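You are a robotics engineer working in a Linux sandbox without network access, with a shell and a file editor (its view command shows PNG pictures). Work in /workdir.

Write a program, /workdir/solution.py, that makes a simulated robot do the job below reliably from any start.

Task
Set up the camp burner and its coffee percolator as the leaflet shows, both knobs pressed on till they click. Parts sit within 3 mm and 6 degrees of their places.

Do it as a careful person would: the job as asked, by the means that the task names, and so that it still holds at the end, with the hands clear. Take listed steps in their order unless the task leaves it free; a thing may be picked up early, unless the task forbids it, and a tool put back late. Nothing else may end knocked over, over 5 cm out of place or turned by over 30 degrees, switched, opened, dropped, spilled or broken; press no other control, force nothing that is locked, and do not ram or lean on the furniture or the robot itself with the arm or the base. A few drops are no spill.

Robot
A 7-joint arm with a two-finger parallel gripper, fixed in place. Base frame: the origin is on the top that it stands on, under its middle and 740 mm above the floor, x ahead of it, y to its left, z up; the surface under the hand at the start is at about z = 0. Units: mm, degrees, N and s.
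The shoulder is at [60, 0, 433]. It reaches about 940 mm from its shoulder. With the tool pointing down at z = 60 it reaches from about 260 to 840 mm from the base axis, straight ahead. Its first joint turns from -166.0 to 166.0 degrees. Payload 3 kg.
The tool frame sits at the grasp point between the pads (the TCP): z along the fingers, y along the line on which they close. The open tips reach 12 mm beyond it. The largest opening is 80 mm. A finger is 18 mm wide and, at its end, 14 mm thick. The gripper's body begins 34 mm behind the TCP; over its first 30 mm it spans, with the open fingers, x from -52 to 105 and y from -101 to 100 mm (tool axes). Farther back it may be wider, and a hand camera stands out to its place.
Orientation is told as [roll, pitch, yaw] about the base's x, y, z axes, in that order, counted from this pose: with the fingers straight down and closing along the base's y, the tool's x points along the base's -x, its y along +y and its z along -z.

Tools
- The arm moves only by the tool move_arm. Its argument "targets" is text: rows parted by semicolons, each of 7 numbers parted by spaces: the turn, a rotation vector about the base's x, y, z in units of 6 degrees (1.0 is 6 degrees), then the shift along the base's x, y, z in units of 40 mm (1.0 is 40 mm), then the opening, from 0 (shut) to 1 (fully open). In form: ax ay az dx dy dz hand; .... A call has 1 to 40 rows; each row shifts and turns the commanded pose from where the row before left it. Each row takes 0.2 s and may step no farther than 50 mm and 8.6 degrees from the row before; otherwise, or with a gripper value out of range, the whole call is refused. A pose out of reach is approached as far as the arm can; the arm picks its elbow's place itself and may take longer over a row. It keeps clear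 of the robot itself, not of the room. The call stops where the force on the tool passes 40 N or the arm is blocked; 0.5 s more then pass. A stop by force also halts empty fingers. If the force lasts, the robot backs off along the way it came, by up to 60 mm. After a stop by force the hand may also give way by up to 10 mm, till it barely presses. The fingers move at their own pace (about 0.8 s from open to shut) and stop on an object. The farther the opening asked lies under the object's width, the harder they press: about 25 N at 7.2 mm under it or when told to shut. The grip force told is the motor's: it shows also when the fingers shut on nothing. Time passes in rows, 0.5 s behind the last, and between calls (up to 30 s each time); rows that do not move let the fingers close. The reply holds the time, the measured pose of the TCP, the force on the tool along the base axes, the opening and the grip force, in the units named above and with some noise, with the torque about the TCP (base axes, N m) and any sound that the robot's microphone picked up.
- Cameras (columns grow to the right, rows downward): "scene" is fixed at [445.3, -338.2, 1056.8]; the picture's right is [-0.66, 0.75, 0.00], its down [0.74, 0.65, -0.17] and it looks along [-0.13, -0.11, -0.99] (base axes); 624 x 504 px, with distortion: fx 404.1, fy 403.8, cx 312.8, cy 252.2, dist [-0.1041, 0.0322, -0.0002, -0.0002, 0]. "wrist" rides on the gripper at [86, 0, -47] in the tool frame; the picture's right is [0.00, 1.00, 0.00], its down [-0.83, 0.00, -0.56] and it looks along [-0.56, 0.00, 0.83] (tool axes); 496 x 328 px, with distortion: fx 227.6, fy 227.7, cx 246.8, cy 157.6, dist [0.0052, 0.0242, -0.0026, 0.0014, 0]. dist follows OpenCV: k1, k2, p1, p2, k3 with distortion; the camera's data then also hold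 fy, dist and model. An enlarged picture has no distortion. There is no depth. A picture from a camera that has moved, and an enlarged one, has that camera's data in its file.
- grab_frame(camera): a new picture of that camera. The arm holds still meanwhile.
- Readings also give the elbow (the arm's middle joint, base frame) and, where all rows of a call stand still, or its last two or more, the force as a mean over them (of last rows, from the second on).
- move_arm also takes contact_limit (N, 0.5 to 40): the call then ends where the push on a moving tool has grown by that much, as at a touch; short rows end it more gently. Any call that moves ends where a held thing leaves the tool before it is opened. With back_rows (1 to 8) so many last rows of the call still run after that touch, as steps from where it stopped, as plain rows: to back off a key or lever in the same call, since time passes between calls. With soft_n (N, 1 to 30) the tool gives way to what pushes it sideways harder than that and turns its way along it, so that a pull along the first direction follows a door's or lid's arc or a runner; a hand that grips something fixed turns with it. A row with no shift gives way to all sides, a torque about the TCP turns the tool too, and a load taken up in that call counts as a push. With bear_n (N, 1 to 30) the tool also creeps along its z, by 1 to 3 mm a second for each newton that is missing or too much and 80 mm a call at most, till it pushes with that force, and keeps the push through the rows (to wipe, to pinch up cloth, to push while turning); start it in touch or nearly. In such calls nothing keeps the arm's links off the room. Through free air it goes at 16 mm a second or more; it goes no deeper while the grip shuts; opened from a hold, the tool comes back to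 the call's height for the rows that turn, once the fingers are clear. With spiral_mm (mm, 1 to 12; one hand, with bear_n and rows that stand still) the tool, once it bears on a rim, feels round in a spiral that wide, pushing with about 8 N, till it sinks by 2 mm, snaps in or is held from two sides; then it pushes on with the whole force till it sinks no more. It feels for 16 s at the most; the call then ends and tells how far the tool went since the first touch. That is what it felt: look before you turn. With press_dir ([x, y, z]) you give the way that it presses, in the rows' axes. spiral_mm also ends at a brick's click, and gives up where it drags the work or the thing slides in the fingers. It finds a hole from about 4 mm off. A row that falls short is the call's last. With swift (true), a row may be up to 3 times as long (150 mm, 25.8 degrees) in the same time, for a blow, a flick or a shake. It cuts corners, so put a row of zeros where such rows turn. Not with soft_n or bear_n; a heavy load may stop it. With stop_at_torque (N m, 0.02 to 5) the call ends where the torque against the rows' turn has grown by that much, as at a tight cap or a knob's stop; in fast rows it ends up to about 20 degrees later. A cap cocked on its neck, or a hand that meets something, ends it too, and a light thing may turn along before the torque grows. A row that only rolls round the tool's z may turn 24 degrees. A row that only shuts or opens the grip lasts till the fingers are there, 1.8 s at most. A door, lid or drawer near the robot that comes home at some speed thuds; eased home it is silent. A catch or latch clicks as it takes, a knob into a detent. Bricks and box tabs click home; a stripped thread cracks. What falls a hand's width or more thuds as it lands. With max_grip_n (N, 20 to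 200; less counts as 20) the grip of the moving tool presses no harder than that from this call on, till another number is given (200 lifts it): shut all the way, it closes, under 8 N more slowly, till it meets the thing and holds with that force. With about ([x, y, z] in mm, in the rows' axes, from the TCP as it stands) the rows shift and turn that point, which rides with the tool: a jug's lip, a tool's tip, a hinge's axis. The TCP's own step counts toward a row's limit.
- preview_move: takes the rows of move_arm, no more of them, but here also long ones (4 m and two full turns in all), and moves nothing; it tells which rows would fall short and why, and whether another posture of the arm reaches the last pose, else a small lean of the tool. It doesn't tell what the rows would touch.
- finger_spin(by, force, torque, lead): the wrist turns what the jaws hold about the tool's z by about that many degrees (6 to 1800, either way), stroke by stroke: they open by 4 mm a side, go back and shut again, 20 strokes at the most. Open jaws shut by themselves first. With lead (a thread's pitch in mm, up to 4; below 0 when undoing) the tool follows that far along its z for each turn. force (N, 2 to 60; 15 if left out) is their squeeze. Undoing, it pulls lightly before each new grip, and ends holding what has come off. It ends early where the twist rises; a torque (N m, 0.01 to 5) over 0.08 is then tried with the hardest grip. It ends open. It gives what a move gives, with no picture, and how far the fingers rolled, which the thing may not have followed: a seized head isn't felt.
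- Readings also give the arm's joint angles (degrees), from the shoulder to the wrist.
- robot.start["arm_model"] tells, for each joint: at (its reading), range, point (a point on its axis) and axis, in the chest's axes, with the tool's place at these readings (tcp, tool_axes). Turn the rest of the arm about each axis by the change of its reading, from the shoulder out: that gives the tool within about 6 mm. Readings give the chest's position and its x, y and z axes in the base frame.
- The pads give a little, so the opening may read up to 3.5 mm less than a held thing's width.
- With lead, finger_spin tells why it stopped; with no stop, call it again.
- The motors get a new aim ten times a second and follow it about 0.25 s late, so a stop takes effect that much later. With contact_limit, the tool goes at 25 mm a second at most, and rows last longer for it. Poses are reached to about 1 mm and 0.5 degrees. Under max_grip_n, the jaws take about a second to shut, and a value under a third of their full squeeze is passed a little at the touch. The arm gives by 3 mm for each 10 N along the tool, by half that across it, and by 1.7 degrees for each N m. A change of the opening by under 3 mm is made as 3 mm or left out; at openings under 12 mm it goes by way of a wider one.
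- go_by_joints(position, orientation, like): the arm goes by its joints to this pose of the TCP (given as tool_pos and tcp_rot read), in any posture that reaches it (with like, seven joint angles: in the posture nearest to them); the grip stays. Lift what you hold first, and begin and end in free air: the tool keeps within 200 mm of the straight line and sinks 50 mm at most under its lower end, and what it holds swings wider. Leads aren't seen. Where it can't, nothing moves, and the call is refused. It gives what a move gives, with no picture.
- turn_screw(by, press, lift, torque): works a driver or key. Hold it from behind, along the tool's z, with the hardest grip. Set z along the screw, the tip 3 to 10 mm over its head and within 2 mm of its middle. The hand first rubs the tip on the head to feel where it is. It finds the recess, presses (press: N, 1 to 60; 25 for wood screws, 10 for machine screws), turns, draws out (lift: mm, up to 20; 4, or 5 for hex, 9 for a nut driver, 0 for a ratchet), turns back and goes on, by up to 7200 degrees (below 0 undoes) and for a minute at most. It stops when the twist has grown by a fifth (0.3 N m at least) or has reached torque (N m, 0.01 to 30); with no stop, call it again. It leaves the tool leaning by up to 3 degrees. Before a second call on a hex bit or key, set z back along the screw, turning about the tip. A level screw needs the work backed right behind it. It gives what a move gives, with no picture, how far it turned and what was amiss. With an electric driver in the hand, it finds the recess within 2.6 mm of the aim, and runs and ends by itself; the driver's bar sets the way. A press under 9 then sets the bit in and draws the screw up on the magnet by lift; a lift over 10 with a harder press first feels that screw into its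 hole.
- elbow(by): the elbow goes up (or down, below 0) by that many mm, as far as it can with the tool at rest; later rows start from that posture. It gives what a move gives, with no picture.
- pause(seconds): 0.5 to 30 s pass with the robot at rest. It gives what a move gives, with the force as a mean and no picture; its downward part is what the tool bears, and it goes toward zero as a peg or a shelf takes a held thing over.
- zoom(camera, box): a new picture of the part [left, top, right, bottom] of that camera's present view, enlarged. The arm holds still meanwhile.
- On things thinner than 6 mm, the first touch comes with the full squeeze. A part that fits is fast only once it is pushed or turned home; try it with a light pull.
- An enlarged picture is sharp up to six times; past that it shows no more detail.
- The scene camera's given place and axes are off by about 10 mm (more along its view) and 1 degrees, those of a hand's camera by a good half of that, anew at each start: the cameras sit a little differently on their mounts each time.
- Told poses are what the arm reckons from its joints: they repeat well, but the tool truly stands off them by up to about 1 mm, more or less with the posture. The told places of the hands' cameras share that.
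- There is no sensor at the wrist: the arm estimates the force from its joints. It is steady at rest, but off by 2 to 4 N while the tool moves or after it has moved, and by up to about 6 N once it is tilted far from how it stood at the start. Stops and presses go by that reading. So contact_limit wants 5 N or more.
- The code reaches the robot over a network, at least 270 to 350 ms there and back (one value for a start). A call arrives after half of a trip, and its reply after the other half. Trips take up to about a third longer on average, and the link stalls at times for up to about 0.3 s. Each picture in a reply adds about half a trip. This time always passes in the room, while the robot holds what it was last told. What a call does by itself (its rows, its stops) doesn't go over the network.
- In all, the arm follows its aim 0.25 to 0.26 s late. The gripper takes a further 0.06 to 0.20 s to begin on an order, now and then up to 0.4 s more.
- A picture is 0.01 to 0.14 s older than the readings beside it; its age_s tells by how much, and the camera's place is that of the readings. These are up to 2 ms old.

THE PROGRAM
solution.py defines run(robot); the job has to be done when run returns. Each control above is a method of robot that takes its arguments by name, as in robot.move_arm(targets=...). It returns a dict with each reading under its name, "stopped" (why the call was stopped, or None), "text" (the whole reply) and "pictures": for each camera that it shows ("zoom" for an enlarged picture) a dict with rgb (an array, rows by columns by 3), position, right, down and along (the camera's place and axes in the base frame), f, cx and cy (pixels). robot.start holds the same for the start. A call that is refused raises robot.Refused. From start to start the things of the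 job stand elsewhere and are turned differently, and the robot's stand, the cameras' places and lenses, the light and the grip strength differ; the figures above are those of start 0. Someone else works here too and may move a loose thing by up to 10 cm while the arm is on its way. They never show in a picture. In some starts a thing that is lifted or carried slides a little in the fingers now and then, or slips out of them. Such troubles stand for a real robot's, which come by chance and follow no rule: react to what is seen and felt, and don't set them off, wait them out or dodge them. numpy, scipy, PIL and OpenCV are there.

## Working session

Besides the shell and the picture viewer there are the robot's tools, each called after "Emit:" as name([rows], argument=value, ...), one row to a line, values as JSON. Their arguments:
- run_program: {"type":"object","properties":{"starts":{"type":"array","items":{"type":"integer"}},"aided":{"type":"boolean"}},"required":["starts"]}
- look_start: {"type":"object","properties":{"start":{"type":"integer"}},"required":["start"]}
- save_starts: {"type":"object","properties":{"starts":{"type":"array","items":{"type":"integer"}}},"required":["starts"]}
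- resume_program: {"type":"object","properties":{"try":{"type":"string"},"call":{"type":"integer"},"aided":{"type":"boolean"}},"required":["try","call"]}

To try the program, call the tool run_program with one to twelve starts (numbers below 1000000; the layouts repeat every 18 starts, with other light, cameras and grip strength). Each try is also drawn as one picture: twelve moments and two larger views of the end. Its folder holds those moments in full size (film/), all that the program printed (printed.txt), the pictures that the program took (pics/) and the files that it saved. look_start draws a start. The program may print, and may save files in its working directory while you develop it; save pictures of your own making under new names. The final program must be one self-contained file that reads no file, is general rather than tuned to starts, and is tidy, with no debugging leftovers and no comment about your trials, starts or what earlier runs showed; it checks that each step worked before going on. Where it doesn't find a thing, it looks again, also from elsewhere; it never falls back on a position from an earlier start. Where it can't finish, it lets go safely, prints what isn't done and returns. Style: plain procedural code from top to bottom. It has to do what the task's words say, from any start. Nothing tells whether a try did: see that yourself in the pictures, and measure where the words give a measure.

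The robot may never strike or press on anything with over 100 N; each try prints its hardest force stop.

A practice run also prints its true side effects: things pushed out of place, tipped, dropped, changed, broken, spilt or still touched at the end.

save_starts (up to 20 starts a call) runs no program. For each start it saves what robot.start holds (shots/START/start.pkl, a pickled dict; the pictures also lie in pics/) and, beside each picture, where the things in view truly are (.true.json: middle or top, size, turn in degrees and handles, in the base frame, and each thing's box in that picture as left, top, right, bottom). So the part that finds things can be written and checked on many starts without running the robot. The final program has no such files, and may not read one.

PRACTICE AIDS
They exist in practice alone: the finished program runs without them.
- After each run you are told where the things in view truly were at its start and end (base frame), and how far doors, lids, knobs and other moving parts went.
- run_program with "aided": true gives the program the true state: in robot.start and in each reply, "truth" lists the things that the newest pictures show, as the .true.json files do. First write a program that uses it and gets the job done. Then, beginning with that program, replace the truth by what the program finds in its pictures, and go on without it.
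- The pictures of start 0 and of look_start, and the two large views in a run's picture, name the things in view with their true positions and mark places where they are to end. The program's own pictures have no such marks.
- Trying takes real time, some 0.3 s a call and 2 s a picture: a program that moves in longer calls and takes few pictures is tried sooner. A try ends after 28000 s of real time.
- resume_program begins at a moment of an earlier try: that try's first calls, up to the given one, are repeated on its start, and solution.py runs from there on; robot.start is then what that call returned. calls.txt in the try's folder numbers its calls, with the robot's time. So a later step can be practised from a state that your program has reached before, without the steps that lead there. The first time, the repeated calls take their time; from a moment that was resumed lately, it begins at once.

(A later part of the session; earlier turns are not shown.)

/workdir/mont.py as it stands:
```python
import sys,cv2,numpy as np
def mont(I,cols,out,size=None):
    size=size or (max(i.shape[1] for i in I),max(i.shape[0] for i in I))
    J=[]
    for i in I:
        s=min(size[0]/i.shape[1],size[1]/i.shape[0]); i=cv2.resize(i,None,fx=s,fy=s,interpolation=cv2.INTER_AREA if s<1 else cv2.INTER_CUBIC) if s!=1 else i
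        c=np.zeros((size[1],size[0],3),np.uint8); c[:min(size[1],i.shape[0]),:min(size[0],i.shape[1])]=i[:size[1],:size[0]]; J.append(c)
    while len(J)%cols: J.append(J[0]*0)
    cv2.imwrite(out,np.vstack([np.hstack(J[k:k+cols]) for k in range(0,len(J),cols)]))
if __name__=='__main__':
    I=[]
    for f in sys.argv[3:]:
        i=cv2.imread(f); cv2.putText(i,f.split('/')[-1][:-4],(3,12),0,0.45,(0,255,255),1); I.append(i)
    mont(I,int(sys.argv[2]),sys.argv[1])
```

```bash
cd /workdir && cat src/e_find.py
```

```text
# ---------------------------------------------------------------- looking round

def choose(tools, costs):
    """The given tool poses that the arm can take in free air, the cheapest first."""
    joints, miss = solve(tools)
    tools, joints, costs = tools[miss < 0.5], joints[miss < 0.5], costs[miss < 0.5]
    if not len(tools):
        return tools
    room = free_room(tools, joints)
    costs = costs + strain(joints) + 0.15 * np.linalg.norm(joints - S.joints, axis=1) + 10 / np.maximum(room, 1)
    return tools[[index for index in np.argsort(costs) if room[index] > 12]]


def look_at(target, span, toward=(0, 0, -1), side=None):
    """Points the hand camera at a place from so far, along a direction and with its picture's right to a side."""
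    tools = np.array([turn(z=yaw) @ DOWN @ turn(y=pitch) for yaw in range(0, 360, 15) for pitch in (34, 22, 10, -2)])
    cameras = tools @ S.mount
    tools[:, :3, 3] = target - span * cameras[:, :3, 2] - cameras[:, :3, 3]
    costs = 4 * np.linalg.norm(cameras[:, :3, 2] - unit(np.array(toward, float)), axis=1)
    if side is not None:
        costs += 2 * np.linalg.norm(cameras[:, :3, 0] - side, axis=1)
    return any(travel(tool) for tool in choose(tools, costs)[:3])


def calibrate(views):
    """Finds how the hand camera sits on its mount, and the burner's pose, from views of the burner."""
    slack = np.diag(np.square([0.3, 0.3, 0.3, 0.1, 0.1, 0.1]))
    for reach in (24, 4.5, 0):
        burner, sightings = S.things['burner'], []
        for view in views:
            steps = np.arange(-reach, reach + 1, 1.5)
            offsets = lattice(steps, steps, steps[::3]) @ camera(view)[:3, :3].T
            start = shift(*offsets[sweep(view, 'burner', burner, offsets, 1.5).argmax()]) @ burner
            starts = [start @ turn(z=yaw) for yaw in (np.arange(-6, 6.1, 1.5) if reach else [0])]
            pose, quality, information = match(view, 'burner', starts, 1, [9, 9, 9, 0.7, 0.7, 4])
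            if quality > 0.5:
                weight = np.linalg.inv(np.linalg.inv(information + 1e-6 * np.eye(6)) + slack)
                sightings.append((camera(view), pose, np.linalg.cholesky(weight).T))
        if len(sightings) < 3:
            return False

        def misfit(x):
            stands, mount = moved(burner, x[:6]), moved(np.eye(4), x[6:])
            errors = [weight @ difference(eye @ np.linalg.inv(eye @ mount) @ stands, pose)
                      for eye, pose, weight in sightings]
            return np.concatenate(errors + [stands[2, [0, 1, 3]] / [0.003, 0.003, 1], x[6:] / [15, 15, 15, 1, 1, 1]])

        x = least_squares(misfit, np.zeros(12), loss='soft_l1').x
        S.things['burner'] = upright(moved(burner, x[:6]))
        S.mount_error = S.mount_error @ moved(np.eye(4), x[6:])
    note('mount', difference(np.eye(4), S.mount_error).round(2), 'misfit', np.abs(misfit(x)).max().round(1))  #dev
    return np.median(np.abs(misfit(x))) < 1.5


def start_up(robot):
    S.robot, S.held, S.grip, S.clicked, S.built = robot, None, None, False, ['burner']
    S.aim, S.opening = shift(z=-1e4), 80.0
    read_arm(robot.start)
    take_readings(robot.start)
    S.mount = np.linalg.inv(S.tool) @ told_camera(robot.start['pictures']['wrist'])
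    S.mount_error = np.eye(4)


def find_burner(around):
    """Looks for the burner near a place; returns an enlarged view of it and its pose, or None."""
    for offset in [np.zeros(3), *circle(130, 0, 200)[::2]]:
        if look_at(around + offset, 460):
            for score, pose in likely_poses(snapshot(), 'burner')[:2]:
                view = close_up(skin_of('burner', pose), 25)
                pose, quality, _ = match(view, 'burner', [pose @ turn(z=yaw) for yaw in (0, -4, 4)], 6, [9, 9, 9, 1, 1, 4])
                note('burner %.2f %.2f' % (score, likeness(view, 'burner', pose, quality)))  #dev
                if likeness(view, 'burner', pose, quality) > 0.55:
                    return view, upright(pose)
    return None


def get_bearings():
    """Finds the burner and the leaflet, and gauges the hand camera on the way; False if that fails."""
    scene = told_camera(S.robot.start['pictures']['scene'])
    S.middle = scene[:3, 3] - scene[:3, 2] * scene[2, 3] / scene[2, 2]
    glide(shift(z=max(0, 390 - S.tool[2, 3])) @ S.tool, 20)
    found = find_burner(S.middle)
    if found is None:
        return False
    views, burner, overviews = [found[0]], found[1], []
    S.things['burner'], S.middle = burner, burner[:3, 3] * [1, 1, 0]
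    for side in (1, -1):
        if look_at(S.middle, 460, side=side * burner[:3, 1]):
            overviews.append(snapshot())
            views.append(close_up(skin_of('burner', burner), 25))
            break
    for angle in range(0, 720, 100):
        side = (burner @ turn(z=angle))[:3, 1]
        if look_at(apply(burner, (0, 0, 48)), 235, side=side):
            views.append(close_up(skin_of('burner', burner), 25))
        if len(views) >= 5 and calibrate(views):
            break
    else:
        return False
    S.middle = S.things['burner'][:3, 3] * [1, 1, 0]
    for side in (1, -1, 1):
        score, pose = max(map(leaflet_pose, overviews), key=lambda entry: entry[0], default=(0, None))
        note('leaflet %.2f' % score)  #dev
        if score > 0.095:
            break
        if look_at(S.middle, 520, side=side * burner[:3, 1]):
            overviews.append(snapshot())
    if pose is not None:
        S.things['leaflet'] = pose
    return pose is not None


FINDING_ORDER = ('pot', 'lid', 'wooden ring', 'gas knob', 'lid knob', 'burner head', 'basket', 'spreader plate',
                 'pump stem', 'burner cap', 'support 1', 'support 2', 'support 3')
# Places to look from, along the row of things and toward the leaflet.
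STATIONS = [(230, 0, 0), (-230, 0, 0), (0, 0, 0), (310, -70, 0), (-310, -70, 0), (160, -110, 0), (-160, -110, 0),
            (290, 70, 0), (-290, 70, 0)]


def unknown():
    """The things that are still to be found; the pot's dark handle has to be known before the supports."""
    return [name for name in FINDING_ORDER if name not in S.things and (kind(name) != 'support' or 'pot' in S.things)]


def missing():
    return [name for name in unknown() if name != 'wooden ring']


def recognise(view, least):
    """Adds the unknown things that an enlarged view shows."""
    for name in FINDING_ORDER:
        for score, pose in likely_poses(view, name)[:2] if name in unknown() else []:
            if score < 0.3 or name in S.things:
                break
            pose, score = measure_loose(view, name, pose)
            note('  seen', name, '%.2f' % score, error(name, pose))  #dev
            if score > least:
                S.things[name] = pose
                if kind(name) == 'support':
                    S.things['holder %d' % len(S.things)] = pose


def scan(view, least=0.55):
    """Looks more closely at the places of a wide view where an unknown thing may be."""
    tried = []
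    for name in FINDING_ORDER:
        for score, pose in likely_poses(view, name)[:3] if name in unknown() else []:
            hopeful = score > (0.2 if kind(name) == 'support' else 0.33)
            if hopeful and name in unknown() and all(distance(pose, other) > 25 for other in tried):
                tried.append(pose)
                note(' zoom for', name, '%.2f' % score)  #dev
                recognise(close_up(skin_of(name, pose), 65 if kind(name) == 'support' else 35), least)


def search():
    """Looks from place to place until every part is known."""
    row = shift(*S.middle) @ turn(z=heading(S.things['leaflet']))
    for least, span in ((0.55, 420), (0.48, 350)):
        for place in apply(row, STATIONS):
            if missing() and look_at(place, span):
                scan(snapshot(), least)


def look_again(name, least=0.45):
    """Measures a loose part anew in an enlarged view, or forgets it if it has gone from its place."""
    view = close_up(skin_of(name, S.things[name]), 15)
    pose, score = measure_loose(view, name, S.things[name])
    note('look', name, '%.2f' % score, error(name, pose))  #dev
    if score > least:
        S.things[name] = pose
    else:
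        del S.things[name]
    return score > least


def review(view):
    """Checks that the loose parts in a wide view are still in their places."""
    for name in SEATS:
        if name in S.things and name not in S.built and share_in_sight(view, name, S.things[name]) > 0.9:
            pose, quality, _ = fit(view, name, S.things[name], [2, 2, 1, 1, 1, 1], 3)
            if likeness(view, name, pose, quality) < 0.3:
                look_again(name, 0.35)


def inspect(name):
    """Looks down on a part and its neighbours, and searches for what has gone; returns the view, or None."""
    for _ in range(3):
        if name not in S.things:
            search()
        if name not in S.things or not any(look_at(S.things[name][:3, 3], span) for span in (330, 400)):
            return None
        view, known = snapshot(), set(S.things)
        review(view)
        if name in S.things:
            look_again(name)
        gone = known - set(S.things)
        scan(view)
        if not gone:
            break
        search()
    return view if name in S.things else None
```

```bash
cd /workdir && cat src/f_job.py; cat dev/hooks.py dev/off.py build.py
```

```text
# ---------------------------------------------------------------- taking a part

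# Where a part is held: its width there, then the heights of the pads' middle, of the lowest place for the
# fingertips and of the top of what they press on.
HOLDS = {'gas knob': (28, 10, 1.5, 14), 'burner head': (48, 24, 14, 26), 'burner cap': (50, 11.5, 1.5, 13.7),
         'support': (4, 42, 20, 54), 'pot': (3.5, 111, 90, 120), 'pump stem': (7, 111, 90, 120),
         'basket': (14, 34, 10, 36), 'spreader plate': (17, 12, 3.7, 12), 'lid': (26, 20, 11, 22),
         'lid knob': (35, 9, 1.5, 15)}
# Where a part goes, in the leaflet's order: what takes it, its pose on that, and how high over that pose it
# is clear of everything and begins to be guided.
SEATS = {'gas knob': ('burner', VALVE @ shift(z=26), 10, 10),
         'burner head': ('burner', shift(z=35), 13, 13),
         'burner cap': ('burner head', shift(z=20), 6, 6),
         **{f'support {index + 1}': ('burner', slot @ shift(z=34), 14, 14) for index, slot in enumerate(SLOTS)},
         'pot': ('burner', shift(z=78), 10, 0),
         'pump stem': ('pot', shift(z=4), 116, 6),
         'basket': ('pump stem', shift(z=65), 55, 55),
         'spreader plate': ('basket', shift(z=38), 17, 17),
         'lid': ('pot', shift(z=114), 10, 10),
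         'lid knob': ('lid', shift(z=10), 12, 12)}
KNOBS = {'gas knob': 16, 'lid knob': 26}
# Ways to hold a part: the hand's pitch, and how far the pads stay back from the part's axis.
STYLES = [(0, 0), (10, 0), (20, 0), (30, 0), (38, 0), (46, 0), (-10, 0), (-20, 0), (38, 6), (47, 7)]
NOTHING = np.zeros((0, 3))


def seat_of(name):
    return S.things[SEATS[name][0]] @ SEATS[name][1]


def spins(name):
    """The turns about its own axis that make no difference to a part."""
    return np.array([turn(z=yaw) for yaw in range(0, 360, 360 if kind(name) in KEYED else 15)])


def gap_for(name):
    """How far the jaws are opened round a part."""
    return HOLDS[kind(name)][0] + (8 if name == 'basket' else 13)


def holds(name, pitch, back):
    """Tool poses, in a part's frame, that hold it in one of the styles."""
    _, middle, lowest, _ = HOLDS[kind(name)]
    height = max(middle, lowest + 8.8 * np.cos(np.radians(pitch)) + 9 * abs(np.sin(np.radians(pitch))))
    hand = shift(x=back) @ DOWN @ turn(y=pitch) @ shift(z=-3.2)
    if name == 'pot':
        return np.array([turn(z=angle + side) @ shift(y=41.7, z=height) @ turn(x=2) @ turn(z=yaw) @ hand
                         for angle in range(-45, 46, 15) for side in (0, 180) for yaw in (0, 180)])
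    return np.array([shift(z=height) @ turn(z=yaw) @ hand for yaw in range(0, 360, 180 if kind(name) in KEYED else 15)])


def wood_near(view, name):
    """Points of the boards' top round a part."""
    pose, steps = S.things[name], np.arange(-60, 61, 2)
    points = lattice(steps + pose[0, 3], steps + pose[1, 3], [BOARD])
    return points[sample(view, painted(view, 'board') & ~covered(view), points)]


def raised_clear(name, candidates, wood):
    """Holds moved up the part until the fingers clear it and the ground, and the overlaps that are left."""
    pose, width = S.things[name], gap_for(name)
    tips = lattice((-9, 9), np.array([-1, 1]) * (width / 2 + 14.5), [12])
    raises = np.full(len(candidates), 99.0)
    for height in np.arange(0, 10, 1.0):
        left = np.flatnonzero(raises > height)
        tools = pose @ shift(z=height) @ candidates[left]
        lowest = (tools[:, 2, :3] @ tips.T).min(1) + tools[:, 2, 3]
        clear = (lowest > 1.2) & (hand_room(tools, width, skin_of(name, pose)) > 1)
        low = clear & (lowest < BOARD + 1)
        clear[low] = hand_room(tools[low], width, wood) > 1
        raises[left[clear]] = height
    candidates = np.array([shift(z=height) for height in raises]) @ candidates
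    axis = lattice([0], [0], np.arange(HOLDS[kind(name)][3] - 0.25, 0, -0.5))
    x, _, z = np.array([apply(np.linalg.inv(hold), axis) for hold in candidates]).T
    return candidates, 0.5 * ((np.abs(x) < 9) & (z > -5.5) & (z < 12)).sum(0)


def work_costs(tools, way_up, width, near, far):
    """The cost of coming straight down to each tool pose; near are points that may come closer than the far ones."""
    joints, miss = solve(tools)
    upper, upper_miss = solve(shift(*way_up) @ tools, joints)
    costs = np.full(len(tools), np.inf)
    able = np.flatnonzero((miss < 0.5) & (upper_miss < 0.5) & (floor_room(tools) > 6))
    if len(able):
        way = [shift(*way_up * share) @ tools[able] for share in np.linspace(0, 1, int(np.linalg.norm(way_up) / 25) + 2)]
        far = far[cKDTree(tools[able, :3, 3]).query(far)[0] < 330]
        room = np.min([hand_room(poses, width, far) for poses in way]
                      + [floor_room(way[0]), arm_room(joints[able]), 4 * hand_room(way[0], width, near) + 4], 0)
        costs[able] = np.where(room > 6, strain(joints[able]) + strain(upper[able]) + 25 / np.maximum(room, 1), np.inf)
    return costs


def best_placing(name, grip, goals, ignored=()):
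    """The cost and the pose of the best of the goals for a part that sits so in the hand."""
    near = np.vstack([skin_of(other, S.things[other]) for other in S.built])
    costs = work_costs(goals @ np.linalg.inv(grip), np.array([0, 0, SEATS[name][2] + 30.0]), gap_for(name),
                       near, obstacles([name, *S.built, *ignored]))
    return costs.min(), goals[costs.argmin()]


def plan_holds(name, goals, wood, ignored=()):
    """The holds that let the arm both take a part and set it down in one of the goal poses, the best first."""
    pose, options = S.things[name], []
    for pitch, back in STYLES:
        candidates, overlaps = raised_clear(name, holds(name, pitch, back), wood)
        costs = work_costs(pose @ candidates, pose[:3, 2] * 35, gap_for(name), skin_of(name, pose),
                           obstacles([name, *ignored]))
        costs += np.where(overlaps > 4, 0.3 * np.maximum(10 - overlaps, 0), np.inf)
        costs += (pitch / (22 if pitch > 0 else 12)) ** 2 + back / 5
        costs += 0.1 * np.linalg.norm(solve(pose @ candidates)[0] - S.joints, axis=1)
        placing = None
        for index in np.flatnonzero(np.isfinite(costs)):
            if placing is None or kind(name) in KEYED:
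                placing = best_placing(name, np.linalg.inv(candidates[index]), goals, ignored)
            options.append(SimpleNamespace(cost=costs[index] + placing[0], key=(pitch, back, int(index)),
                                           hold=candidates[index], goal=placing[1]))
    return sorted((option for option in options if np.isfinite(option.cost)), key=lambda option: option.cost)


def holding():
    """Whether the jaws are as far apart as the held part is wide."""
    width = HOLDS[kind(S.held)][0]
    return S.width > max(1.5, width - 4) and S.width < width + 3


def in_reach(goal):
    return 'fall short' not in S.robot.preview_move(targets=as_rows([goal]))['text']


def approach(goals, limit=7.0):
    """Moves gently through poses, each time allowing for what the arm stands off its aim; False at a touch."""
    return all(feel(moved(goal, difference(S.tool, S.aim)), limit, 4) for goal in goals)


def let_go(name):
    S.held = None
    set_opening(gap_for(name))
    rise(45)


def grasp(name, hold):
    """Goes down to a part, shuts the jaws on it and lifts it; False if it isn't in the hand then."""
    pose = S.things[name]
    glide(pose @ shift(z=30) @ hold)
    if not approach([pose @ shift(z=16) @ hold, pose @ hold], 6):
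        rise(0.7)
    slack = difference(np.eye(4), np.linalg.inv(S.tool) @ pose @ hold)
    note('down', slack.round(1))  #dev
    if np.abs(slack).max() < 3:
        set_opening(0)
        S.held, S.grip = name, moved(np.eye(4), slack * [1, 0, 1, 0, 1, 0]) @ np.linalg.inv(hold)
        note('shut', S.width)  #dev
        if holding() and rise(35) and holding():
            return True
    let_go(name)
    return False


def take(name, goals, wood):
    """Picks a part up so that it can be set down in one of the goal poses; False if that failed."""
    refused = set()
    for _ in range(8):
        options = [option for option in plan_holds(name, goals, wood) if option.key not in refused]
        if not options:
            return False
        best, pose = options[0], S.things[name]
        note('hold', name, 'cost %.1f' % best.cost, best.key, 'of', len(options))  #dev
        S.opening = gap_for(name)
        if not travel(pose @ shift(z=35) @ best.hold) or not in_reach(pose @ best.hold):
            refused.add(best.key)
        elif not look_again(name):
            rise(60)
            return False
        elif np.abs(difference(pose, S.things[name])).max() < 4:
            return grasp(name, best.hold)
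    return False


# ---------------------------------------------------------------- putting a part aside

def free_spots(view, name, busy):
    """Level places near a part where it would keep out of the way of the hand at the busy poses."""
    pose, radius, steps = S.things[name], RADII[kind(name)], np.arange(-300, 301, 15)
    places = lattice(steps + pose[0, 3], steps + pose[1, 3], [0])
    places = places[S.tabletop.find_simplex(places[:, :2]) >= 0]
    under = places[:, None] + np.vstack([circle(radius + 8, 4, 8), circle(radius / 2, 4, 8)])
    seen = sample(view, ~covered(view), under)
    wood = (sample(view, painted(view, 'board'), under) & seen).sum(1) / np.maximum(seen.sum(1), 1)
    places[:, 2] = BOARD * wood.round()
    level = (seen.mean(1) > 0.4) & (np.abs(wood - 0.5) > 0.47) & inside(view, project(view, under)[0]).all(1)
    others, spots = cKDTree(obstacles([name])), []
    for place in places[level]:
        spot = shift(*place) @ turn(z=heading(pose))
        skin = skin_of(name, spot)[::3]
        gap, reach = others.query(skin)[0].min(), np.linalg.norm(place - S.base)
        if gap > 14 and others.query(place + [0, 0, 15])[0] > radius and hand_room(busy, 60, skin).min(initial=99) > 20:
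            away = min(np.linalg.norm(place - S.middle), 230)
            spots.append((abs(reach - 500) / 150 + 60 / min(gap, 60) - away / 40, spot))
    return [spot for _, spot in sorted(spots, key=lambda entry: entry[0])[:6]]


def put_down(goals):
    """Sets the held part down by touch, in the best of the goal poses."""
    name = S.held
    goal = best_placing(name, S.grip, goals)[1]
    tool = goal @ np.linalg.inv(S.grip)
    note('put down', name, goal[:3, 3].round())  #dev
    if travel(shift(z=35) @ tool):
        approach([shift(z=18) @ tool, shift(z=-11) @ tool])
    S.things[name] = S.tool @ S.grip
    let_go(name)


def set_aside(name, busy, waiting):
    """Moves a part to a free spot for the sake of the waiting ones; False if that couldn't be done."""
    goals = fetch(name, busy, waiting)
    if S.held:
        put_down(goals)
    return goals is not None and inspect(name) is not None


def make_room(name, goals, wood, busy, waiting):
    """Moves what keeps the hand from taking a part to its goals, or else the part itself; False if nothing helps."""
    loose = [other for other in SEATS
             if other in S.things and other not in (name, *waiting, *S.built) and kind(other) != 'support']
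    for ignored in [[other] for other in loose] + [loose] if loose and len(waiting) < 3 else []:
        for option in plan_holds(name, goals, wood, ignored)[:1]:
            hand = np.array([S.things[name], option.goal]) @ option.hold
            blocker = min(ignored, key=lambda other: hand_room(hand, 60, skin_of(other, S.things[other])).min())
            note('blocker', blocker)  #dev
            if set_aside(blocker, [*busy, *hand], [*waiting, name]) or not {name, *loose} <= set(S.things):
                return True
    return not waiting and kind(name) != 'support' and set_aside(name, [], [name])


def fetch(name, busy=(), waiting=()):
    """Picks a part up for its seat or, if others wait for that, for a free spot; returns the goal poses or None."""
    for _ in range(6):
        view = inspect(name)
        if view is None:
            break
        places = free_spots(view, name, np.reshape(busy, (-1, 4, 4))) if waiting else [seat_of(name)]
        if not places:
            break
        goals, wood = np.vstack([place @ spins(name) for place in places]), wood_near(view, name)
        if plan_holds(name, goals, wood):
            if take(name, goals, wood):
                return goals
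        elif not make_room(name, goals, wood, busy, waiting):
            break
    return None


# ---------------------------------------------------------------- seating a part

def measure_held(view):
    """Updates how the part sits in the hand, which is as before unless the view shows that it has slid."""
    axes, name = view.tool[:3, :3][:, [0, 2, 1]], S.held
    found, quality, _ = fit(view, name, view.tool @ S.grip, [0.5, 0.5, 0.5, 0.5, 0.5, 0.7], 1.5, axes)
    starts = [view.tool @ turn(y=angle) @ S.grip for angle in (0, -3, 3, -6, 6, -10, 10, -15, 15)]
    slid, slid_quality, _ = match(view, name, starts, 8, [2, 3, 0.7, 1, 1, 4], axes)
    note('in hand', name, 'q %.2f %.2f' % (quality, slid_quality), *(difference(S.grip, np.linalg.inv(view.tool) @ pose).round(1) for pose in (found, slid)))  #dev
    if slid_quality > max(0.4, quality + 0.1):
        found, quality = slid, slid_quality
    if quality > 0.35:
        S.grip = np.linalg.inv(view.tool) @ found
        view.load = name, found


def carry_along(name, pose):
    """Gives a thing of the assembly a new pose, and moves the others with it."""
    change = pose @ np.linalg.inv(S.things[name])
    for other in S.built:
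        S.things[other] = change @ S.things[other]


def measure_base(view, name):
    """Corrects the assembly's pose by the thing that takes a part, or by one below; False if none shows."""
    while name in SEATS:
        name = SEATS[name][0]
        pose, quality, _ = match(view, name, [S.things[name]], 3, [1.5, 1.5, 0.5, 0.2, 0.2, 1])
        note('target', name, 'q %.2f' % quality, difference(S.things[name], pose).round(1))  #dev
        if quality > 0.45:
            carry_along(name, pose)
            return True
    return False


def seat(name):
    """Brings the held part home on its seat and lets go; False if it didn't go home."""
    _, _, clear, guided = SEATS[name]
    for nudge in [np.zeros(3), np.zeros(3), *circle(1.2, 0, 9)[::2]]:
        spin = np.linalg.inv(seat_of(name)) @ best_placing(name, S.grip, seat_of(name) @ spins(name))[1]

        def over(height):
            return shift(*nudge) @ seat_of(name) @ spin @ shift(z=height) @ np.linalg.inv(S.grip)

        arrived = travel(over(clear + 30))
        if not holding():
            return False
        if not arrived:
            continue
        view = close_up(np.vstack([skin_of(name, S.tool @ S.grip), apply(seat_of(name), circle(15, guided, 5))]), 12)
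        measure_held(view)
        if not measure_base(view, name):
            found = find_burner(S.middle)
            if found:
                carry_along('burner', found[1])
            continue
        glide(over(clear + 22))
        S.clicked = False
        if approach([over(guided + 12), over(guided + 3)]):
            note('entry', difference(over(guided + 3), S.tool).round(1))  #dev
            approach([over(-2.5)])
        left = difference(over(0), S.tool)
        note('sunk', left.round(1), S.force, S.width, S.clicked)  #dev
        if not holding():
            return False
        if left[2] < (4 if name in KNOBS else 2):
            S.things[name] = seat_of(name) @ spin
            S.built.append(name)
            let_go(name)
            return True
        glide(over(clear + 30), 5)
    return False


def press(name):
    """Presses a knob with the shut fingertips, ever harder, until it clicks; False if it didn't."""
    top = S.things[name] @ shift(z=KNOBS[name])
    pitches = np.repeat([0, 10, 20], 24)
    tools = np.array([top @ turn(z=15 * index) @ DOWN @ turn(y=pitch) @ shift(z=-12) for index, pitch in enumerate(pitches)])
    costs = work_costs(shift(z=1) @ tools, np.array([0, 0, 30.0]), 0, NOTHING, obstacles(S.built))
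    tool = tools[np.argmin(costs + pitches / 4 + np.linalg.norm(difference(S.tool, tools), axis=1) / 60)]
    S.opening = 0.0
    if travel(shift(z=25) @ tool) and approach([shift(z=9) @ tool]):
        for force in (12, 20, 29, 38):
            if not S.clicked:
                approach([shift(z=-20) @ tool], force)
                note('pressed', force, difference(tool, S.tool).round(1), S.force, S.clicked)  #dev
                glide(shift(z=4) @ tool, 3)
    rise(40)
    return S.clicked


def sits_right(name):
    """Looks at a part that was let go on its seat, and notes its pose; False if it is plainly off."""
    pose = S.things[name]
    view = close_up(skin_of(name, pose), 12)
    found, quality, _ = fit(view, name, pose, [1, 1, 0.3, 0.3, 0.3, 1], 2.5)
    starts = [pose @ turn(*axis) for axis in [np.zeros(3), *circle(7, 0, 7)]]
    off, off_quality, _ = match(view, name, [shift(z=height) @ start for start in starts for height in (0, 5)], 5, [3] * 6)
    note('check', name, 'q %.2f %.2f' % (quality, off_quality), difference(pose, found).round(1), difference(pose, off).round(1))  #dev
    return True


def install(name):
    """Takes one part from where it lies to its seat; False if that failed."""
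    for _ in range(4):
        if fetch(name) is None:
            break
        origin = S.things[name]
        if seat(name):
            return (name not in KNOBS or S.clicked or press(name)) and sits_right(name)
        if holding():
            put_down(origin @ spins(name))
        else:
            note('LOST', name)  #dev
            S.held = None
            del S.things[name]
    return False


def run(robot):
    robot = Spy(robot)  #dev
    start_up(robot)
    if not get_bearings():
        print("Not done: the burner and its leaflet weren't found.")
        return
    search()
    S.tabletop = Delaunay([pose[:2, 3] for name, pose in S.things.items() if name not in ('stand', 'robot')]
                          + list(apply(S.things['leaflet'], [(-200, 0, 0), (200, 0, 0)])[:, :2]))
    for index, name in enumerate(SEATS):
        if not install(name):
            print('Not done:', ', '.join(list(SEATS)[index:]))
            break
    rise(60)
    finish()  #dev

import pickle,time as _time
np.set_printoptions(suppress=True,linewidth=200)
S.held=None; S.built=[]; S.count=0; S.truth={}; S.now=0; S.records=[]; S.logfile=None; S.t0=_time.time()
NAMES={'camp burner':'burner','pot support':'support','coffee pot':'pot','coffee basket':'basket','pot lid':'lid','percolator leaflet':'leaflet'}
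def note(*a):
    if S.logfile: print('%6.1f %4.0f p%d'%(S.now,_time.time()-S.t0,S.count),*a,file=S.logfile,flush=True)
def true_pose(t):
    n=NAMES.get(t['name'],t['name']); h=t['size'][2]
    T=shift(*t['centre'])@turn(z=t['yaw'])@shift(z=-h/2)
    return T@{'burner':shift(y=18),'pot':shift(x=-10.6),'support':shift(x=7.5),'leaflet':shift(y=-96)}.get(n,np.eye(4))
def learn(truth):
    for t in truth or []:
        n=NAMES.get(t['name'],t['name'])
        if n=='support':
            old=[k for k in S.truth if kind(k)==n and np.linalg.norm(np.subtract(S.truth[k]['centre'],t['centre']))<15]
            n=old[0] if old else 'support %d'%(1+sum(kind(k)==n for k in S.truth))
        if t.get('size'):
            if n in S.truth and n!=S.held and n not in S.built[-1:] and np.linalg.norm(np.subtract(S.truth[n]['centre'],t['centre']))>5: note('  TRUTH MOVED',n,S.truth[n]['centre'],'->',t['centre'],'tilt',t['tilt'])
            S.truth[n]=t
def error(name,pose):
    T=[t for k,t in S.truth.items() if kind(k)==kind(name)]
    if not T: return 'at %s tilt %.0f'%(pose[:3,3].round(),tilt(pose))
    c=apply(pose,({'pot':10.6,'support':-7.5}.get(kind(name),0),0,T[0]['size'][2]/2)); t=min(T,key=lambda t:np.linalg.norm(c-t['centre']))
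    return 'err %s tilt %.0f/%d%s%s'%((c-t['centre']).round(1),tilt(pose),t['tilt'],' yaw %.0f'%((heading(pose)-t['yaw']+180)%360-180) if kind(name) in KEYED else '',' WRONG' if np.linalg.norm(c-t['centre'])>8 else '')
class Spy:
    def __init__(s,robot):
        s.r=robot; s.start=robot.start; s.Refused=robot.Refused; learn(robot.start.get('truth')); S.logfile=open('log.txt','w')
    def __getattr__(s,name):
        def call(**k):
            r=getattr(s.r,name)(**k); S.now=r.get('time',S.now)
            if r.get('pictures'):
                S.count+=1; learn(r.get('truth'))
                S.records.append(dict(number=S.count,camera=k.get('camera'),truth=r.get('truth'),width=S.width,held=S.held,grip=S.grip,things=dict(S.things),mount=S.mount,mount_error=S.mount_error,tool=S.tool))
            if 'tool_pos' in r and (r['stopped'] or 'sound' in r['text'] or 'hear' in r['text']): note('  <',name,r['tool_pos'],r['ft_force'],r['text'].split(']]')[-1].replace('\n',' ')[:110])
            return r
        return call
def save(): pickle.dump(dict(records=S.records,truth=S.truth,things=S.things,mount_error=S.mount_error),open('log.pkl','wb'))
def finish():
    S.robot.grab_frame(camera='scene'); save(); note('END')
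_run=run
def run(robot):
    try: _run(robot)
    except BaseException:
        import traceback; note(traceback.format_exc()); save(); raise
import os; os.environ['OMP_NUM_THREADS']=os.environ['OPENBLAS_NUM_THREADS']='1'
import glob,json,pickle,sys
sys.path.insert(0,'/workdir')
from mont import mont
exec(''.join(open(f).read() for f in sorted(glob.glob('/workdir/src/*.py')))+open('/workdir/dev/hooks.py').read())
cv2.setNumThreads(1)
def boot(s):
    st=pickle.load(open(f'/workdir/shots/{s%18}/start.pkl','rb')); start_up(SimpleNamespace(start=st))
def load(run):
    run=run if '/' in run else '/workdir/runs/'+run
    boot(int(run.split('start')[-1])); L=pickle.load(open(run+'/log.pkl','rb')); S.truth=L['truth']; S.mount_error=L['mount_error']; S.final=L['things']
    files=[f for f in sorted(glob.glob(run+'/pics/*.png'),key=lambda f:int(os.path.basename(f).split('_')[0])) if not os.path.basename(f).startswith('000')]; V=[]
    for f,r in zip(files,L['records']):
        p=json.load(open(f[:-3]+'json')); p['rgb']=cv2.imread(f)[:,:,::-1]; S.mount=r['mount']; S.width=r['width']; S.held=r['held']; S.grip=r['grip']; S.count=r['number']
        v=make_view(p); v.on_hand=r['camera']=='wrist'; v.rec=r; v.wide=not f.endswith('zoom.png'); V.append(v)
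    S.held=None; return V
def drawn(v,items,sc=1,text=''):
    im=cv2.resize(np.ascontiguousarray(v.rgb[:,:,::-1]),None,fx=sc,fy=sc,interpolation=cv2.INTER_CUBIC)
    for n,T in items:
        X,_=visible_edges(v,n,T,5/sc)
        for a in project(v,apply(T,X))[0]: cv2.circle(im,tuple(np.round((a*sc+(sc-1)/2)*16).astype(int)),14,(0,255,0),-1,cv2.LINE_AA,4)
    cv2.putText(im,text,(3,16),0,0.55,(255,0,255),2); return im
SURVEYS=sorted(glob.glob('/workdir/runs/01[23]_start*'),key=lambda r:int(r.split('start')[-1]))
#!/usr/bin/env python3
"""build.py final | build.py [dev files...]"""
import sys,glob,re
src=''.join(open(f).read() for f in sorted(glob.glob('/workdir/src/*.py')))
if sys.argv[1:]==['final']:
    src=''.join(l for l in src.splitlines(True) if not l.rstrip().endswith('#dev'))
else:
    src+='\n'+''.join(open('/workdir/dev/'+f).read()+'\n' for f in ['hooks.py']+sys.argv[1:])
open('/workdir/solution.py','w').write(src); compile(src,'solution.py','exec'); print(len(src.splitlines()),'lines')
```

```bash
cd /workdir && ls runs; cut -c1-190 runs/017_start39/log.txt | head -150
```

```text
002_start1
003_start7
004_start7
005_start3
006_start10
007_start1
008_start12
008_start9
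009_start17
010_start12
010_start9
011_start12
012_start1
013_start18
013_start20
013_start21
013_start22
013_start23
013_start24
013_start25
013_start28
013_start31
013_start33
013_start34
013_start35
014_start12
015_start36
015_start37
016_start37
017_start36
017_start37
017_start38
017_start39
   1.7    1 p0 travel [ 207. -444.  373.] 11
   4.7    7 p2 burner 0.79 0.89
   4.7    7 p2 travel [ 123. -459.  373.] 23
  12.6   12 p4 travel [ 123. -490.  201.] 13
  16.9   15 p5 travel [  81. -513.  195.] 44
  27.8   23 p6 travel [ 145. -539.  195.] 20
  33.1   30 p7 mount [ 6.97 -4.56 -1.89 -0.02  0.45  0.08] misfit 0.3
  33.1   38 p7 leaflet 0.23
  33.1   38 p7 travel [ 188. -301.  333.] 19
  44.3   48 p8  zoom for pot 0.66
  44.3   57 p9   seen pot 0.87 err [ 0.1  0.1 -0.4] tilt 0/0 yaw -1
  44.3   58 p9   seen lid 0.92 err [ 0.4 -0.3 -0.1] tilt 0/0
  44.3   60 p9   seen basket 0.87 err [ 0.8  0.8 -0.1] tilt 0/0
  44.3   62 p9   seen pump stem 0.29 err [177.7 437.9  -0. ] tilt 0/0 WRONG
  44.3   64 p9   seen pump stem 0.49 err [-117.2  255.    -6.7] tilt 22/0 WRONG
  44.3   64 p9   seen burner cap 0.50 err [-171.7  412.5   -3. ] tilt 21/0 WRONG
  44.3   67 p9   seen support 1 0.68 err [-49.  384.3  -0. ] tilt 0/0 yaw 93 WRONG
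  44.3   68 p9   seen support 2 0.00 err [ 15.8 368.4  -0. ] tilt 0/0 yaw -104 WRONG
  44.3   69 p9   seen support 3 0.00 err [ 15.8 368.4  -0. ] tilt 0/0 yaw -104 WRONG
  44.3   70 p9  zoom for spreader plate 0.91
  44.3   81 p10   seen spreader plate 0.91 err [ 0.6  0.2 -0.3] tilt 0/0
  44.3   82 p10   seen pump stem 0.20 err [280.1 470.   -0. ] tilt 0/0 WRONG
  44.3   82 p10  zoom for pump stem 0.74
  44.3   87 p11   seen pump stem 0.32 err [275.  303.4  -8. ] tilt 0/0 WRONG
  44.3   88 p11   seen pump stem 0.24 err [271.3 190.   -4.2] tilt 14/0 WRONG
  44.3   88 p11  zoom for pump stem 0.57
  44.3   90 p12  zoom for pump stem 0.56
  44.3   92 p13  zoom for burner cap 0.46
  44.3   93 p14  zoom for burner cap 0.38
  44.3   97 p15  zoom for support 2 0.52
  44.3  101 p16  zoom for support 2 0.37
  44.3  108 p17  zoom for support 2 0.26
  44.3  112 p18   seen pump stem 0.49 err [262.3 343.4  -7.1] tilt 22/0 WRONG
  44.3  113 p18   seen pump stem 0.44 err [259.1 409.5  -7. ] tilt 22/0 WRONG
  44.3  115 p18   seen support 2 0.30 err [  6.7 365.6   0. ] tilt 0/0 yaw -104 WRONG
  44.3  115 p18   seen support 3 0.30 err [  6.7 365.6   0. ] tilt 0/0 yaw -104 WRONG
  44.3  119 p18 travel [ 125. -716.  333.] 26
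  88.7  129 p19  zoom for wooden ring 0.58
  88.7  132 p20   seen support 2 0.73 err [ 0.8 -0.   0.1] tilt 0/0 yaw 0
  88.7  132 p20   seen support 3 0.69 err [ 0.6 -0.1  0.1] tilt 0/0 yaw 0
  88.7  132 p20  zoom for wooden ring 0.47
  88.7  134 p21  zoom for wooden ring 0.47
  88.7  135 p22  zoom for gas knob 0.71
  88.7  137 p23   seen gas knob 0.90 err [-0.1 -1.  -0.1] tilt 0/0
  88.7  137 p23  zoom for lid knob 0.65
  88.7  138 p24   seen lid knob 0.84 err [ 0.5  0.1 -0.1] tilt 0/0
  88.7  140 p24   seen pump stem 0.85 err [ 0.3  0.2 -0.2] tilt 0/0
  88.7  140 p24  zoom for burner head 0.77
  88.7  142 p25   seen burner head 0.93 err [ 0.7 -0.8 -1.5] tilt 0/0
  88.7  143 p25  zoom for burner cap 0.93
  88.7  144 p26   seen burner cap 0.99 err [-0.3 -0.   0.1] tilt 0/0
  88.7  144 p26 travel [ 265. -785.  251.] 13
 101.7  149 p28 look gas knob 0.99 err [-0.3 -0.5 -0.3] tilt 0/0
 101.7  149 p28  zoom for wooden ring 0.53
 101.7  151 p29  zoom for wooden ring 0.48
 101.7  152 p30 hold gas knob cost 4.6 (20, 0, 6) of 4
 101.7  152 p30 travel [ 228. -805.   59.] 14
 108.8  158 p31 look gas knob 0.82 err [-0.1 -0.5  0.1] tilt 0/0
 114.6  162 p31 down [ 0.6  0.3 -0.4 -0.2  0.2 -0. ]
 116.0  164 p31 shut 27.0
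 118.3  168 p31 travel [ 216. -483.   81.] 26
 124.6  179 p32 in hand gas knob q 0.92 0.91 [-0.2 -0.4  0.  -0.1 -0.  -0. ] [-0.3 -0.4  0.1 -0.1 -0.1 -0.1]
 124.6  179 p32 target burner q 0.72 [-0.1  0.  -0.  -0.   0.   0. ]
 129.5  186 p32 entry [-0.4  0.7  0.5 -0.4  0.2 -0.4]
 131.3  189 p32   < move_arm [215.2, -482.5, 41.5] [1.7, -0.2, -2.0]  heard: snap stopped in row 4: the force on the tool changed by as much as was asked; the commanded pose now l
 131.3  189 p32 sunk [-0.2 -0.2  0.1 -0.  -0.1  0.2] [ 1.7 -0.2 -2. ] 27.0 True
 135.3  194 p33 check gas knob q 0.90 0.90 [ 0. -0. -0.  0.  0. -0.] [-0.  -0.  -0.   0.   0.1 -0. ]
 135.3  194 p33 travel [ 307. -701.  251.] 19
 140.5  199 p35 look burner head 0.86 err [-0.9 -0.2 -0.8] tilt 0/0
 140.5  199 p35  zoom for wooden ring 0.59
 140.5  200 p36  zoom for wooden ring 0.50
 140.5  201 p37  zoom for wooden ring 0.46
 140.5  203 p38 hold burner head cost 2.0 (0, 0, 5) of 63
 140.5  203 p38 travel [ 268. -722.   71.] 14
 148.5  209 p39 look burner head 0.90 err [-0.6 -0.3  0.1] tilt 0/0
 154.1  213 p39 down [ 0.   0.   0.2  0.3  0.  -0.1]
 156.0  215 p39 shut 46.6
 158.4  219 p39 travel [ 124. -490.  105.] 22
 163.8  227 p40 in hand burner head q 0.88 0.88 [ 0.1 -0.5 -0.2  0.2  0.1 -0. ] [ 0.2 -0.5 -0.2  0.3  0.1 -0. ]
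 163.8  227 p40 target burner q 0.95 [ 0.1 -0.2  0.2  0.   0.   0.1]
 168.9  234 p40 entry [ 0.3  0.5  0.2  0.4 -0.3  0. ]
 171.0  238 p40   < move_arm [124.0, -490.3, 62.2] [-0.5, 0.9, 1.5]  stopped in row 5: the force on the tool changed by as much as was asked; the commanded pose now lies on the r
 171.0  238 p40 sunk [-0.1  0.2 -0.2  0.3  0.3  0. ] [-0.5  0.9  1.5] 46.6 False
 175.1  243 p41 check burner head q 0.90 0.90 [-0.5  0.2 -0.1  0.   0.  -0. ] [-0.5  0.2 -0.1  0.   0.1  0. ]
 175.1  243 p41 travel [ 138. -766.  251.] 21
 181.0  248 p43 look burner cap 0.99 err [-0.8  0.6 -0.1] tilt 0/0
 181.0  249 p43  zoom for wooden ring 0.89
 181.0  249 p44   seen wooden ring 0.88 at [ 268. -722.    8.] tilt 0
 181.0  251 p44 hold burner cap cost 3.1 (20, 0, 4) of 11
 181.0  251 p44 travel [ 139. -807.   59.] 15
 187.8  255 p45 look burner cap 0.99 err [-0.4 -0.3  0.6] tilt 0/0
 193.5  259 p45 down [-0.3 -0.6 -0.4  0.1 -0.1  0. ]
 195.3  261 p45 shut 49.2
 197.7  266 p45 travel [ 125. -491.  107.] 36
 206.4  278 p46 in hand burner cap q 0.95 0.96 [-0.  -0.5  0.2  0.  -0.1  0. ] [-0.2 -0.5  0.3 -0.  -0.4 -0. ]
 206.4  278 p46 target burner head q 0.92 [-0.9  0.1 -0.1 -0.   0.   0. ]
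 211.1  283 p46 entry [ 0.1 -0.4  0.8  0.1 -0.2  0. ]
 212.9  288 p46   < move_arm [124.7, -491.3, 71.3] [-1.5, -0.7, 3.3]  stopped in row 4: the force on the tool changed by as much as was asked; the commanded pose now lies on the r
 212.9  288 p46 sunk [ 0.6  0.   0.3 -0.1  0.3  0. ] [-1.5 -0.7  3.3] 49.2 False
 216.9  293 p47 check burner cap q 0.86 0.86 [ 0.4  0.   0.1 -0.1 -0.   0. ] [ 0.4 -0.   0.1 -0.3 -0.1  0. ]
 216.9  293 p47 travel [ 143. -298.  251.] 17
 221.8  298 p49 look support 1 0.37 err [-51.3 384.3   0. ] tilt 0/0 yaw 92 WRONG
 221.8  300 p49  zoom for support 1 0.48
 221.8  303 p50   seen support 1 0.57 err [-19.6 468.1   0. ] tilt 0/0 yaw 39 WRONG
 221.8  303 p50 travel [ 184. -201.  251.] 10
 229.6  308 p52 look support 1 0.00 err [-24.9 470.6  -0. ] tilt 0/0 yaw -136 WRONG
 229.6  310 p52  zoom for support 1 0.55
 229.6  313 p53   seen support 1 0.31 err [-11.9 513.7  -0. ] tilt 0/0 yaw -97 WRONG
 229.6  313 p53  zoom for support 1 0.28
 229.6  316 p54 travel [ 203. -285.  333.] 10
 238.9  322 p55  zoom for support 1 0.63
 238.9  325 p56   seen support 1 0.71 err [-0.5  0.6  0. ] tilt 0/0 yaw 1
 238.9  325 p56 travel [ 220. -636.  251.] 23
 247.9  331 p58 look support 1 0.62 err [ 0.2  1.6 -0. ] tilt 0/0 yaw 0
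 247.9  332 p58 hold support 1 cost 10.1 (38, 6, 0) of 1
 247.9  332 p58 travel [ 178. -628.   88.] 21
 254.7  337 p59 look support 1 0.64 err [-0.2 -0.1  0.3] tilt 0/0 yaw 0
 260.2  340 p59 down [ 0.1 -0.2 -0.  -0.2 -0.1 -0.2]
 261.4  342 p59 shut 3.7
 263.8  348 p59 travel [  65. -496.  123.] 56
 277.7  381 p60 in hand support 1 q 0.29 0.42 [ 0.1 -0.2 -0.  -0.1 -0.1 -0.1] [-0.2 -0.1 -9.4  0.4 -9.6 -0.1]
 277.7  381 p60 target burner q 0.99 [ 0.8  0.2  0.  -0.   0.  -0. ]
 283.5  392 p60   < move_arm [65.1, -495.4, 90.2] [-0.6, 0.2, 1.4]  stopped in row 3: the force on the tool changed by as much as was asked; the commanded pose now lies on the r
 283.5  392 p60 sunk [-0.2 -0.  19.7 -0.1 -0.  -0.1] [-0.6  0.2  1.4] 3.7 False
 285.7  396 p60 travel [  65. -495.  115.] 13
 289.2  404 p61   TRUTH MOVED support 4 [80.0, -493.0, 104.0] -> [84.0, -493.0, 100.0] tilt 10
 289.2  404 p61 in hand support 1 q 0.42 0.46 [ 0.  -0.1  0.   0.2 -0.   0. ] [ 2.6 -0.2 -0.8  0.4  2.5  0.1]
 289.2  404 p61 target burner q 0.99 [ 0.  -0.1  0.   0.   0.   0. ]
 294.3  415 p61   < move_arm [64.5, -495.8, 90.1] [-1.0, -0.4, 1.1]  stopped in row 3: the force on the tool changed by as much as was asked; the commanded pose now lies on the r
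 294.3  415 p61 sunk [-0.8 -0.3 19.6  0.1  0.   0.2] [-1.  -0.4  1.1] 3.7 False
 296.4  420 p61 travel [  67. -495.  115.] 13
 299.9  428 p62 in hand support 1 q 0.47 0.52 [-0.  -0.1 -0.   0.3  0.  -0.1] [ 3.7 -0.2  1.3  0.3  4.9  0.3]
 299.9  429 p62 target burner q 0.94 [-0.1  0.   0.  -0.  -0.  -0. ]
 305.0  439 p62   < move_arm [65.8, -495.3, 90.2] [-1.0, 0.2, 1.8]  stopped in row 3: the force on the tool changed by as much as was asked; the commanded pose now lies on the r
 305.0  439 p62 sunk [-0.7  0.2 19.6 -0.2  0.1 -0.1] [-1.   0.2  1.8] 3.7 False
 307.2  443 p62 travel [  65. -494.  115.] 13
 310.7  450 p63 in hand support 1 q 0.48 0.51 [-0.1 -0.1 -0.   0.3 -0.1 -0.1] [ 1.  -0.1  0.1  0.2  1.7  0. ]
 310.7  450 p63 target burner q 0.97 [ 0.2  0.1  0.  -0.   0.  -0. ]
 315.9  460 p63   < move_arm [64.8, -494.7, 90.0] [0.2, 0.6, 0.5]  stopped in row 3: the force on the tool changed by as much as was asked; the commanded pose now lies on the r
 315.9  460 p63 sunk [-0.7 -0.6 19.4 -0.1 -0.2 -0. ] [0.2 0.6 0.5] 3.7 False
 318.1  464 p63 travel [  64. -495.  115.] 13
 321.7  471 p64 in hand support 1 q 0.48 0.54 [-0.1 -0.  -0.   0.2 -0.1 -0.1] [-0.5 -0.2  2.8  0.3  1.8 -0.1]
 321.7  471 p64 target burner q 0.95 [-0.4 -0.1  0.   0.  -0.   0. ]
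 326.8  480 p64   < move_arm [64.3, -495.7, 90.0] [0.6, -0.5, 0.6]  stopped in row 3: the force on the tool changed by as much as was asked; the commanded pose now lies on the r
 326.8  480 p64 sunk [ 0.3 -0.3 19.4  0.1 -0.1 -0.2] [ 0.6 -0.5  0.6] 3.7 False
 329.0  484 p64 travel [  65. -497.  115.] 14
 332.7  492 p65 in hand support 1 q 0.49 0.58 [-0.1 -0.   0.   0.1 -0.1  0. ] [-0.7  0.3  4.  -0.1  3.  -0.6]
 332.7  492 p65 target burner q 0.94 [ 0.3 -0.   0.   0.   0.   0. ]
 337.5  500 p65 entry [ 0.3  0.2  2.2  0.2 -0.3  0.1]
 338.7  504 p65   < move_arm [65.6, -496.5, 89.9] [0.2, 1.0, 0.8]  stopped in row 2: the force on the tool changed by as much as was asked; the commanded pose now lies on the r
```

```bash
cd /workdir && cat tmp/sum.txt | head -40; cat mont.py
```

```text
===== 0 [-104.7, -425.4, 272.1] [0.0, 0.0, -0.1] [ 445.3 -338.2 1056.8] [-0.1285 -0.1143 -0.9851] [-0.6646  0.7472  0.    ] 404.1 (504, 624, 3) (328, 496, 3) 227.6
   burner cap [216.0, -722.0, 16.0] [50.0, 50.0, 16.0] yaw 163.0 tilt 0 [8.0, 24.0] r=754 
   burner head [93.0, -807.0, 21.0] [48.0, 48.0, 26.0] yaw 120.0 tilt 0 [8.0, 34.0] r=812 
   camp burner [177.0, -487.0, 24.0] [144.0, 180.0, 48.0] yaw 84.0 tilt 0 [0.0, 48.0] r=518 
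   coffee basket [165.0, -156.0, 27.0] [70.0, 70.0, 38.0] yaw 90.0 tilt 0 [8.0, 46.0] r=227 
   coffee pot [100.0, -293.0, 68.0] [146.0, 96.0, 120.0] yaw 120.0 tilt 0 [8.0, 128.0] r=310 
   coffee pot board [170.0, -248.0, 4.0] [260.0, 270.0, 8.0] yaw 90.0 tilt 0 [0.0, 8.0] r=301 
   gas knob [115.0, -623.0, 16.0] [28.0, 28.0, 16.0] yaw -137.0 tilt 0 [8.0, 24.0] r=634 
   lid knob [23.0, -785.0, 18.0] [36.0, 36.0, 26.0] yaw -96.0 tilt 20 [-1.0, 38.0] r=785 
   percolator leaflet [-132.0, -503.0, 133.0] [420.0, 193.0, 265.0] yaw 88.0 tilt 0 [0.0, 265.0] r=520 
   pot lid [245.0, -308.0, 19.0] [90.0, 90.0, 22.0] yaw 90.0 tilt 0 [8.0, 30.0] r=394 
   pot support [168.0, -651.0, 35.0] [31.0, 4.0, 54.0] yaw 90.0 tilt 0 [8.0, 62.0] r=672 
   pot support [218.0, -651.0, 35.0] [31.0, 4.0, 54.0] yaw 90.0 tilt 0 [8.0, 62.0] r=687 
   pot support [268.0, -651.0, 35.0] [31.0, 4.0, 54.0] yaw 90.0 tilt 0 [8.0, 62.0] r=704 
   pump stem [35.0, -670.0, 68.0] [50.0, 50.0, 120.0] yaw 177.0 tilt 0 [8.0, 128.0] r=671 
   spreader plate [298.0, -130.0, 14.0] [70.0, 70.0, 12.0] yaw 91.0 tilt 0 [8.0, 20.0] r=325 
===== 1 [484.6, 21.3, 295.2] [0.0, 0.0, 0.1] [ 835.   114.2 1016.5] [-0.271  -0.0144 -0.9625] [-0.053   0.9986  0.    ] 418.2 (504, 624, 3) (328, 496, 3) 227.6
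   burner board [325.0, 33.0, 12.0] [230.0, 270.0, 23.0] yaw 45.0 tilt 0 [0.0, 23.0] r=327 
   burner cap [177.0, 63.0, 16.0] [50.0, 50.0, 16.0] yaw 60.0 tilt 0 [8.0, 24.0] r=188 
   burner head [484.0, -18.0, 13.0] [48.0, 48.0, 26.0] yaw -148.0 tilt 0 [0.0, 26.0] r=484 
   camp burner [506.0, 157.0, 24.0] [144.0, 180.0, 48.0] yaw 41.0 tilt 0 [0.0, 48.0] r=530 
   coffee basket [715.0, 416.0, 27.0] [70.0, 70.0, 38.0] yaw 38.0 tilt 0 [8.0, 46.0] r=827 
   coffee pot [461.0, 356.0, 66.0] [146.0, 96.0, 120.0] yaw 46.0 tilt 7 [-3.0, 136.0] r=582 
   pot lid [664.0, 234.0, 19.0] [90.0, 90.0, 22.0] yaw 111.0 tilt 0 [8.0, 30.0] r=704 
   pot support [366.0, 74.0, 35.0] [31.0, 4.0, 54.0] yaw 45.0 tilt 0 [8.0, 62.0] r=373 
   pot support [401.0, 39.0, 35.0] [31.0, 4.0, 54.0] yaw 45.0 tilt 0 [8.0, 62.0] r=403 
   pot support [437.0, 3.0, 35.0] [31.0, 4.0, 54.0] yaw 45.0 tilt 0 [8.0, 62.0] r=437 
   pump stem [320.0, 163.0, 68.0] [50.0, 50.0, 120.0] yaw 155.0 tilt 0 [8.0, 128.0] r=359 
   spreader plate [798.0, 362.0, 14.0] [70.0, 70.0, 12.0] yaw 114.0 tilt 0 [8.0, 20.0] r=876 
   yellow cloth [203.0, -185.0, 19.0] None yaw None tilt None None r=275 {'corners': [[214.0, -101.0, 8.0], [144.0, -153.0, 29.0], [203.0, -290.0, 1.0], [298.0, -195.0, 13.0]], 'top_z': 53.0, 'own_corners': [[200.0, -194.0, 1.0], [259.0, -119.0, 6.0], [245.0, -112.0, 23.0], [203.0, -290.0, 1.0]], 'lies_open': 0.29}
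===== 2 [535.6, -45.4, 268.0] [0.0, 0.0, -0.1] [ 330.2 -489.2 1011.5] [ 0.1689  0.1532 -0.9737] [ 0.672  -0.7405  0.    ] 457.7 (504, 624, 3) (328, 496, 3) 227.6
   burner board [222.0, -222.0, 12.0] [230.0, 270.0, 23.0] yaw 0.0 tilt 0 [0.0, 23.0] r=314 
   burner cap [209.0, -366.0, 13.0] [50.0, 50.0, 16.0] yaw -39.0 tilt 21 [-7.0, 33.0] r=421 
   burner head [200.0, -123.0, 21.0] [48.0, 48.0, 26.0] yaw 91.0 tilt 0 [8.0, 34.0] r=235 
   camp burner [459.0, -204.0, 24.0] [144.0, 180.0, 48.0] yaw 4.0 tilt 0 [0.0, 48.0] r=502 
   coffee basket [790.0, -223.0, 27.0] [70.0, 70.0, 38.0] yaw 3.0 tilt 0 [8.0, 46.0] r=821 
   coffee pot [650.0, -164.0, 68.0] [146.0, 96.0, 120.0] yaw 33.0 tilt 0 [8.0, 128.0] r=670 
   coffee pot board [699.0, -232.0, 4.0] [260.0, 270.0, 8.0] yaw 3.0 tilt 0 [0.0, 8.0] r=736 
   gas knob [146.0, -147.0, 16.0] [28.0, 28.0, 16.0] yaw -107.0 tilt 0 [8.0, 24.0] r=207 
   lid knob [277.0, -73.0, 18.0] [36.0, 36.0, 26.0] yaw 22.0 tilt 17 [-2.0, 37.0] r=286 
import sys,cv2,numpy as np
def mont(I,cols,out,size=None):
    size=size or (max(i.shape[1] for i in I),max(i.shape[0] for i in I))
    J=[]
    for i in I:
        s=min(size[0]/i.shape[1],size[1]/i.shape[0]); i=cv2.resize(i,None,fx=s,fy=s,interpolation=cv2.INTER_AREA if s<1 else cv2.INTER_CUBIC) if s!=1 else i
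        c=np.zeros((size[1],size[0],3),np.uint8); c[:min(size[1],i.shape[0]),:min(size[0],i.shape[1])]=i[:size[1],:size[0]]; J.append(c)
    while len(J)%cols: J.append(J[0]*0)
    cv2.imwrite(out,np.vstack([np.hstack(J[k:k+cols]) for k in range(0,len(J),cols)]))
if __name__=='__main__':
    I=[]
    for f in sys.argv[3:]:
        i=cv2.imread(f); cv2.putText(i,f.split('/')[-1][:-4],(3,12),0,0.45,(0,255,255),1); I.append(i)
    mont(I,int(sys.argv[2]),sys.argv[1])
```

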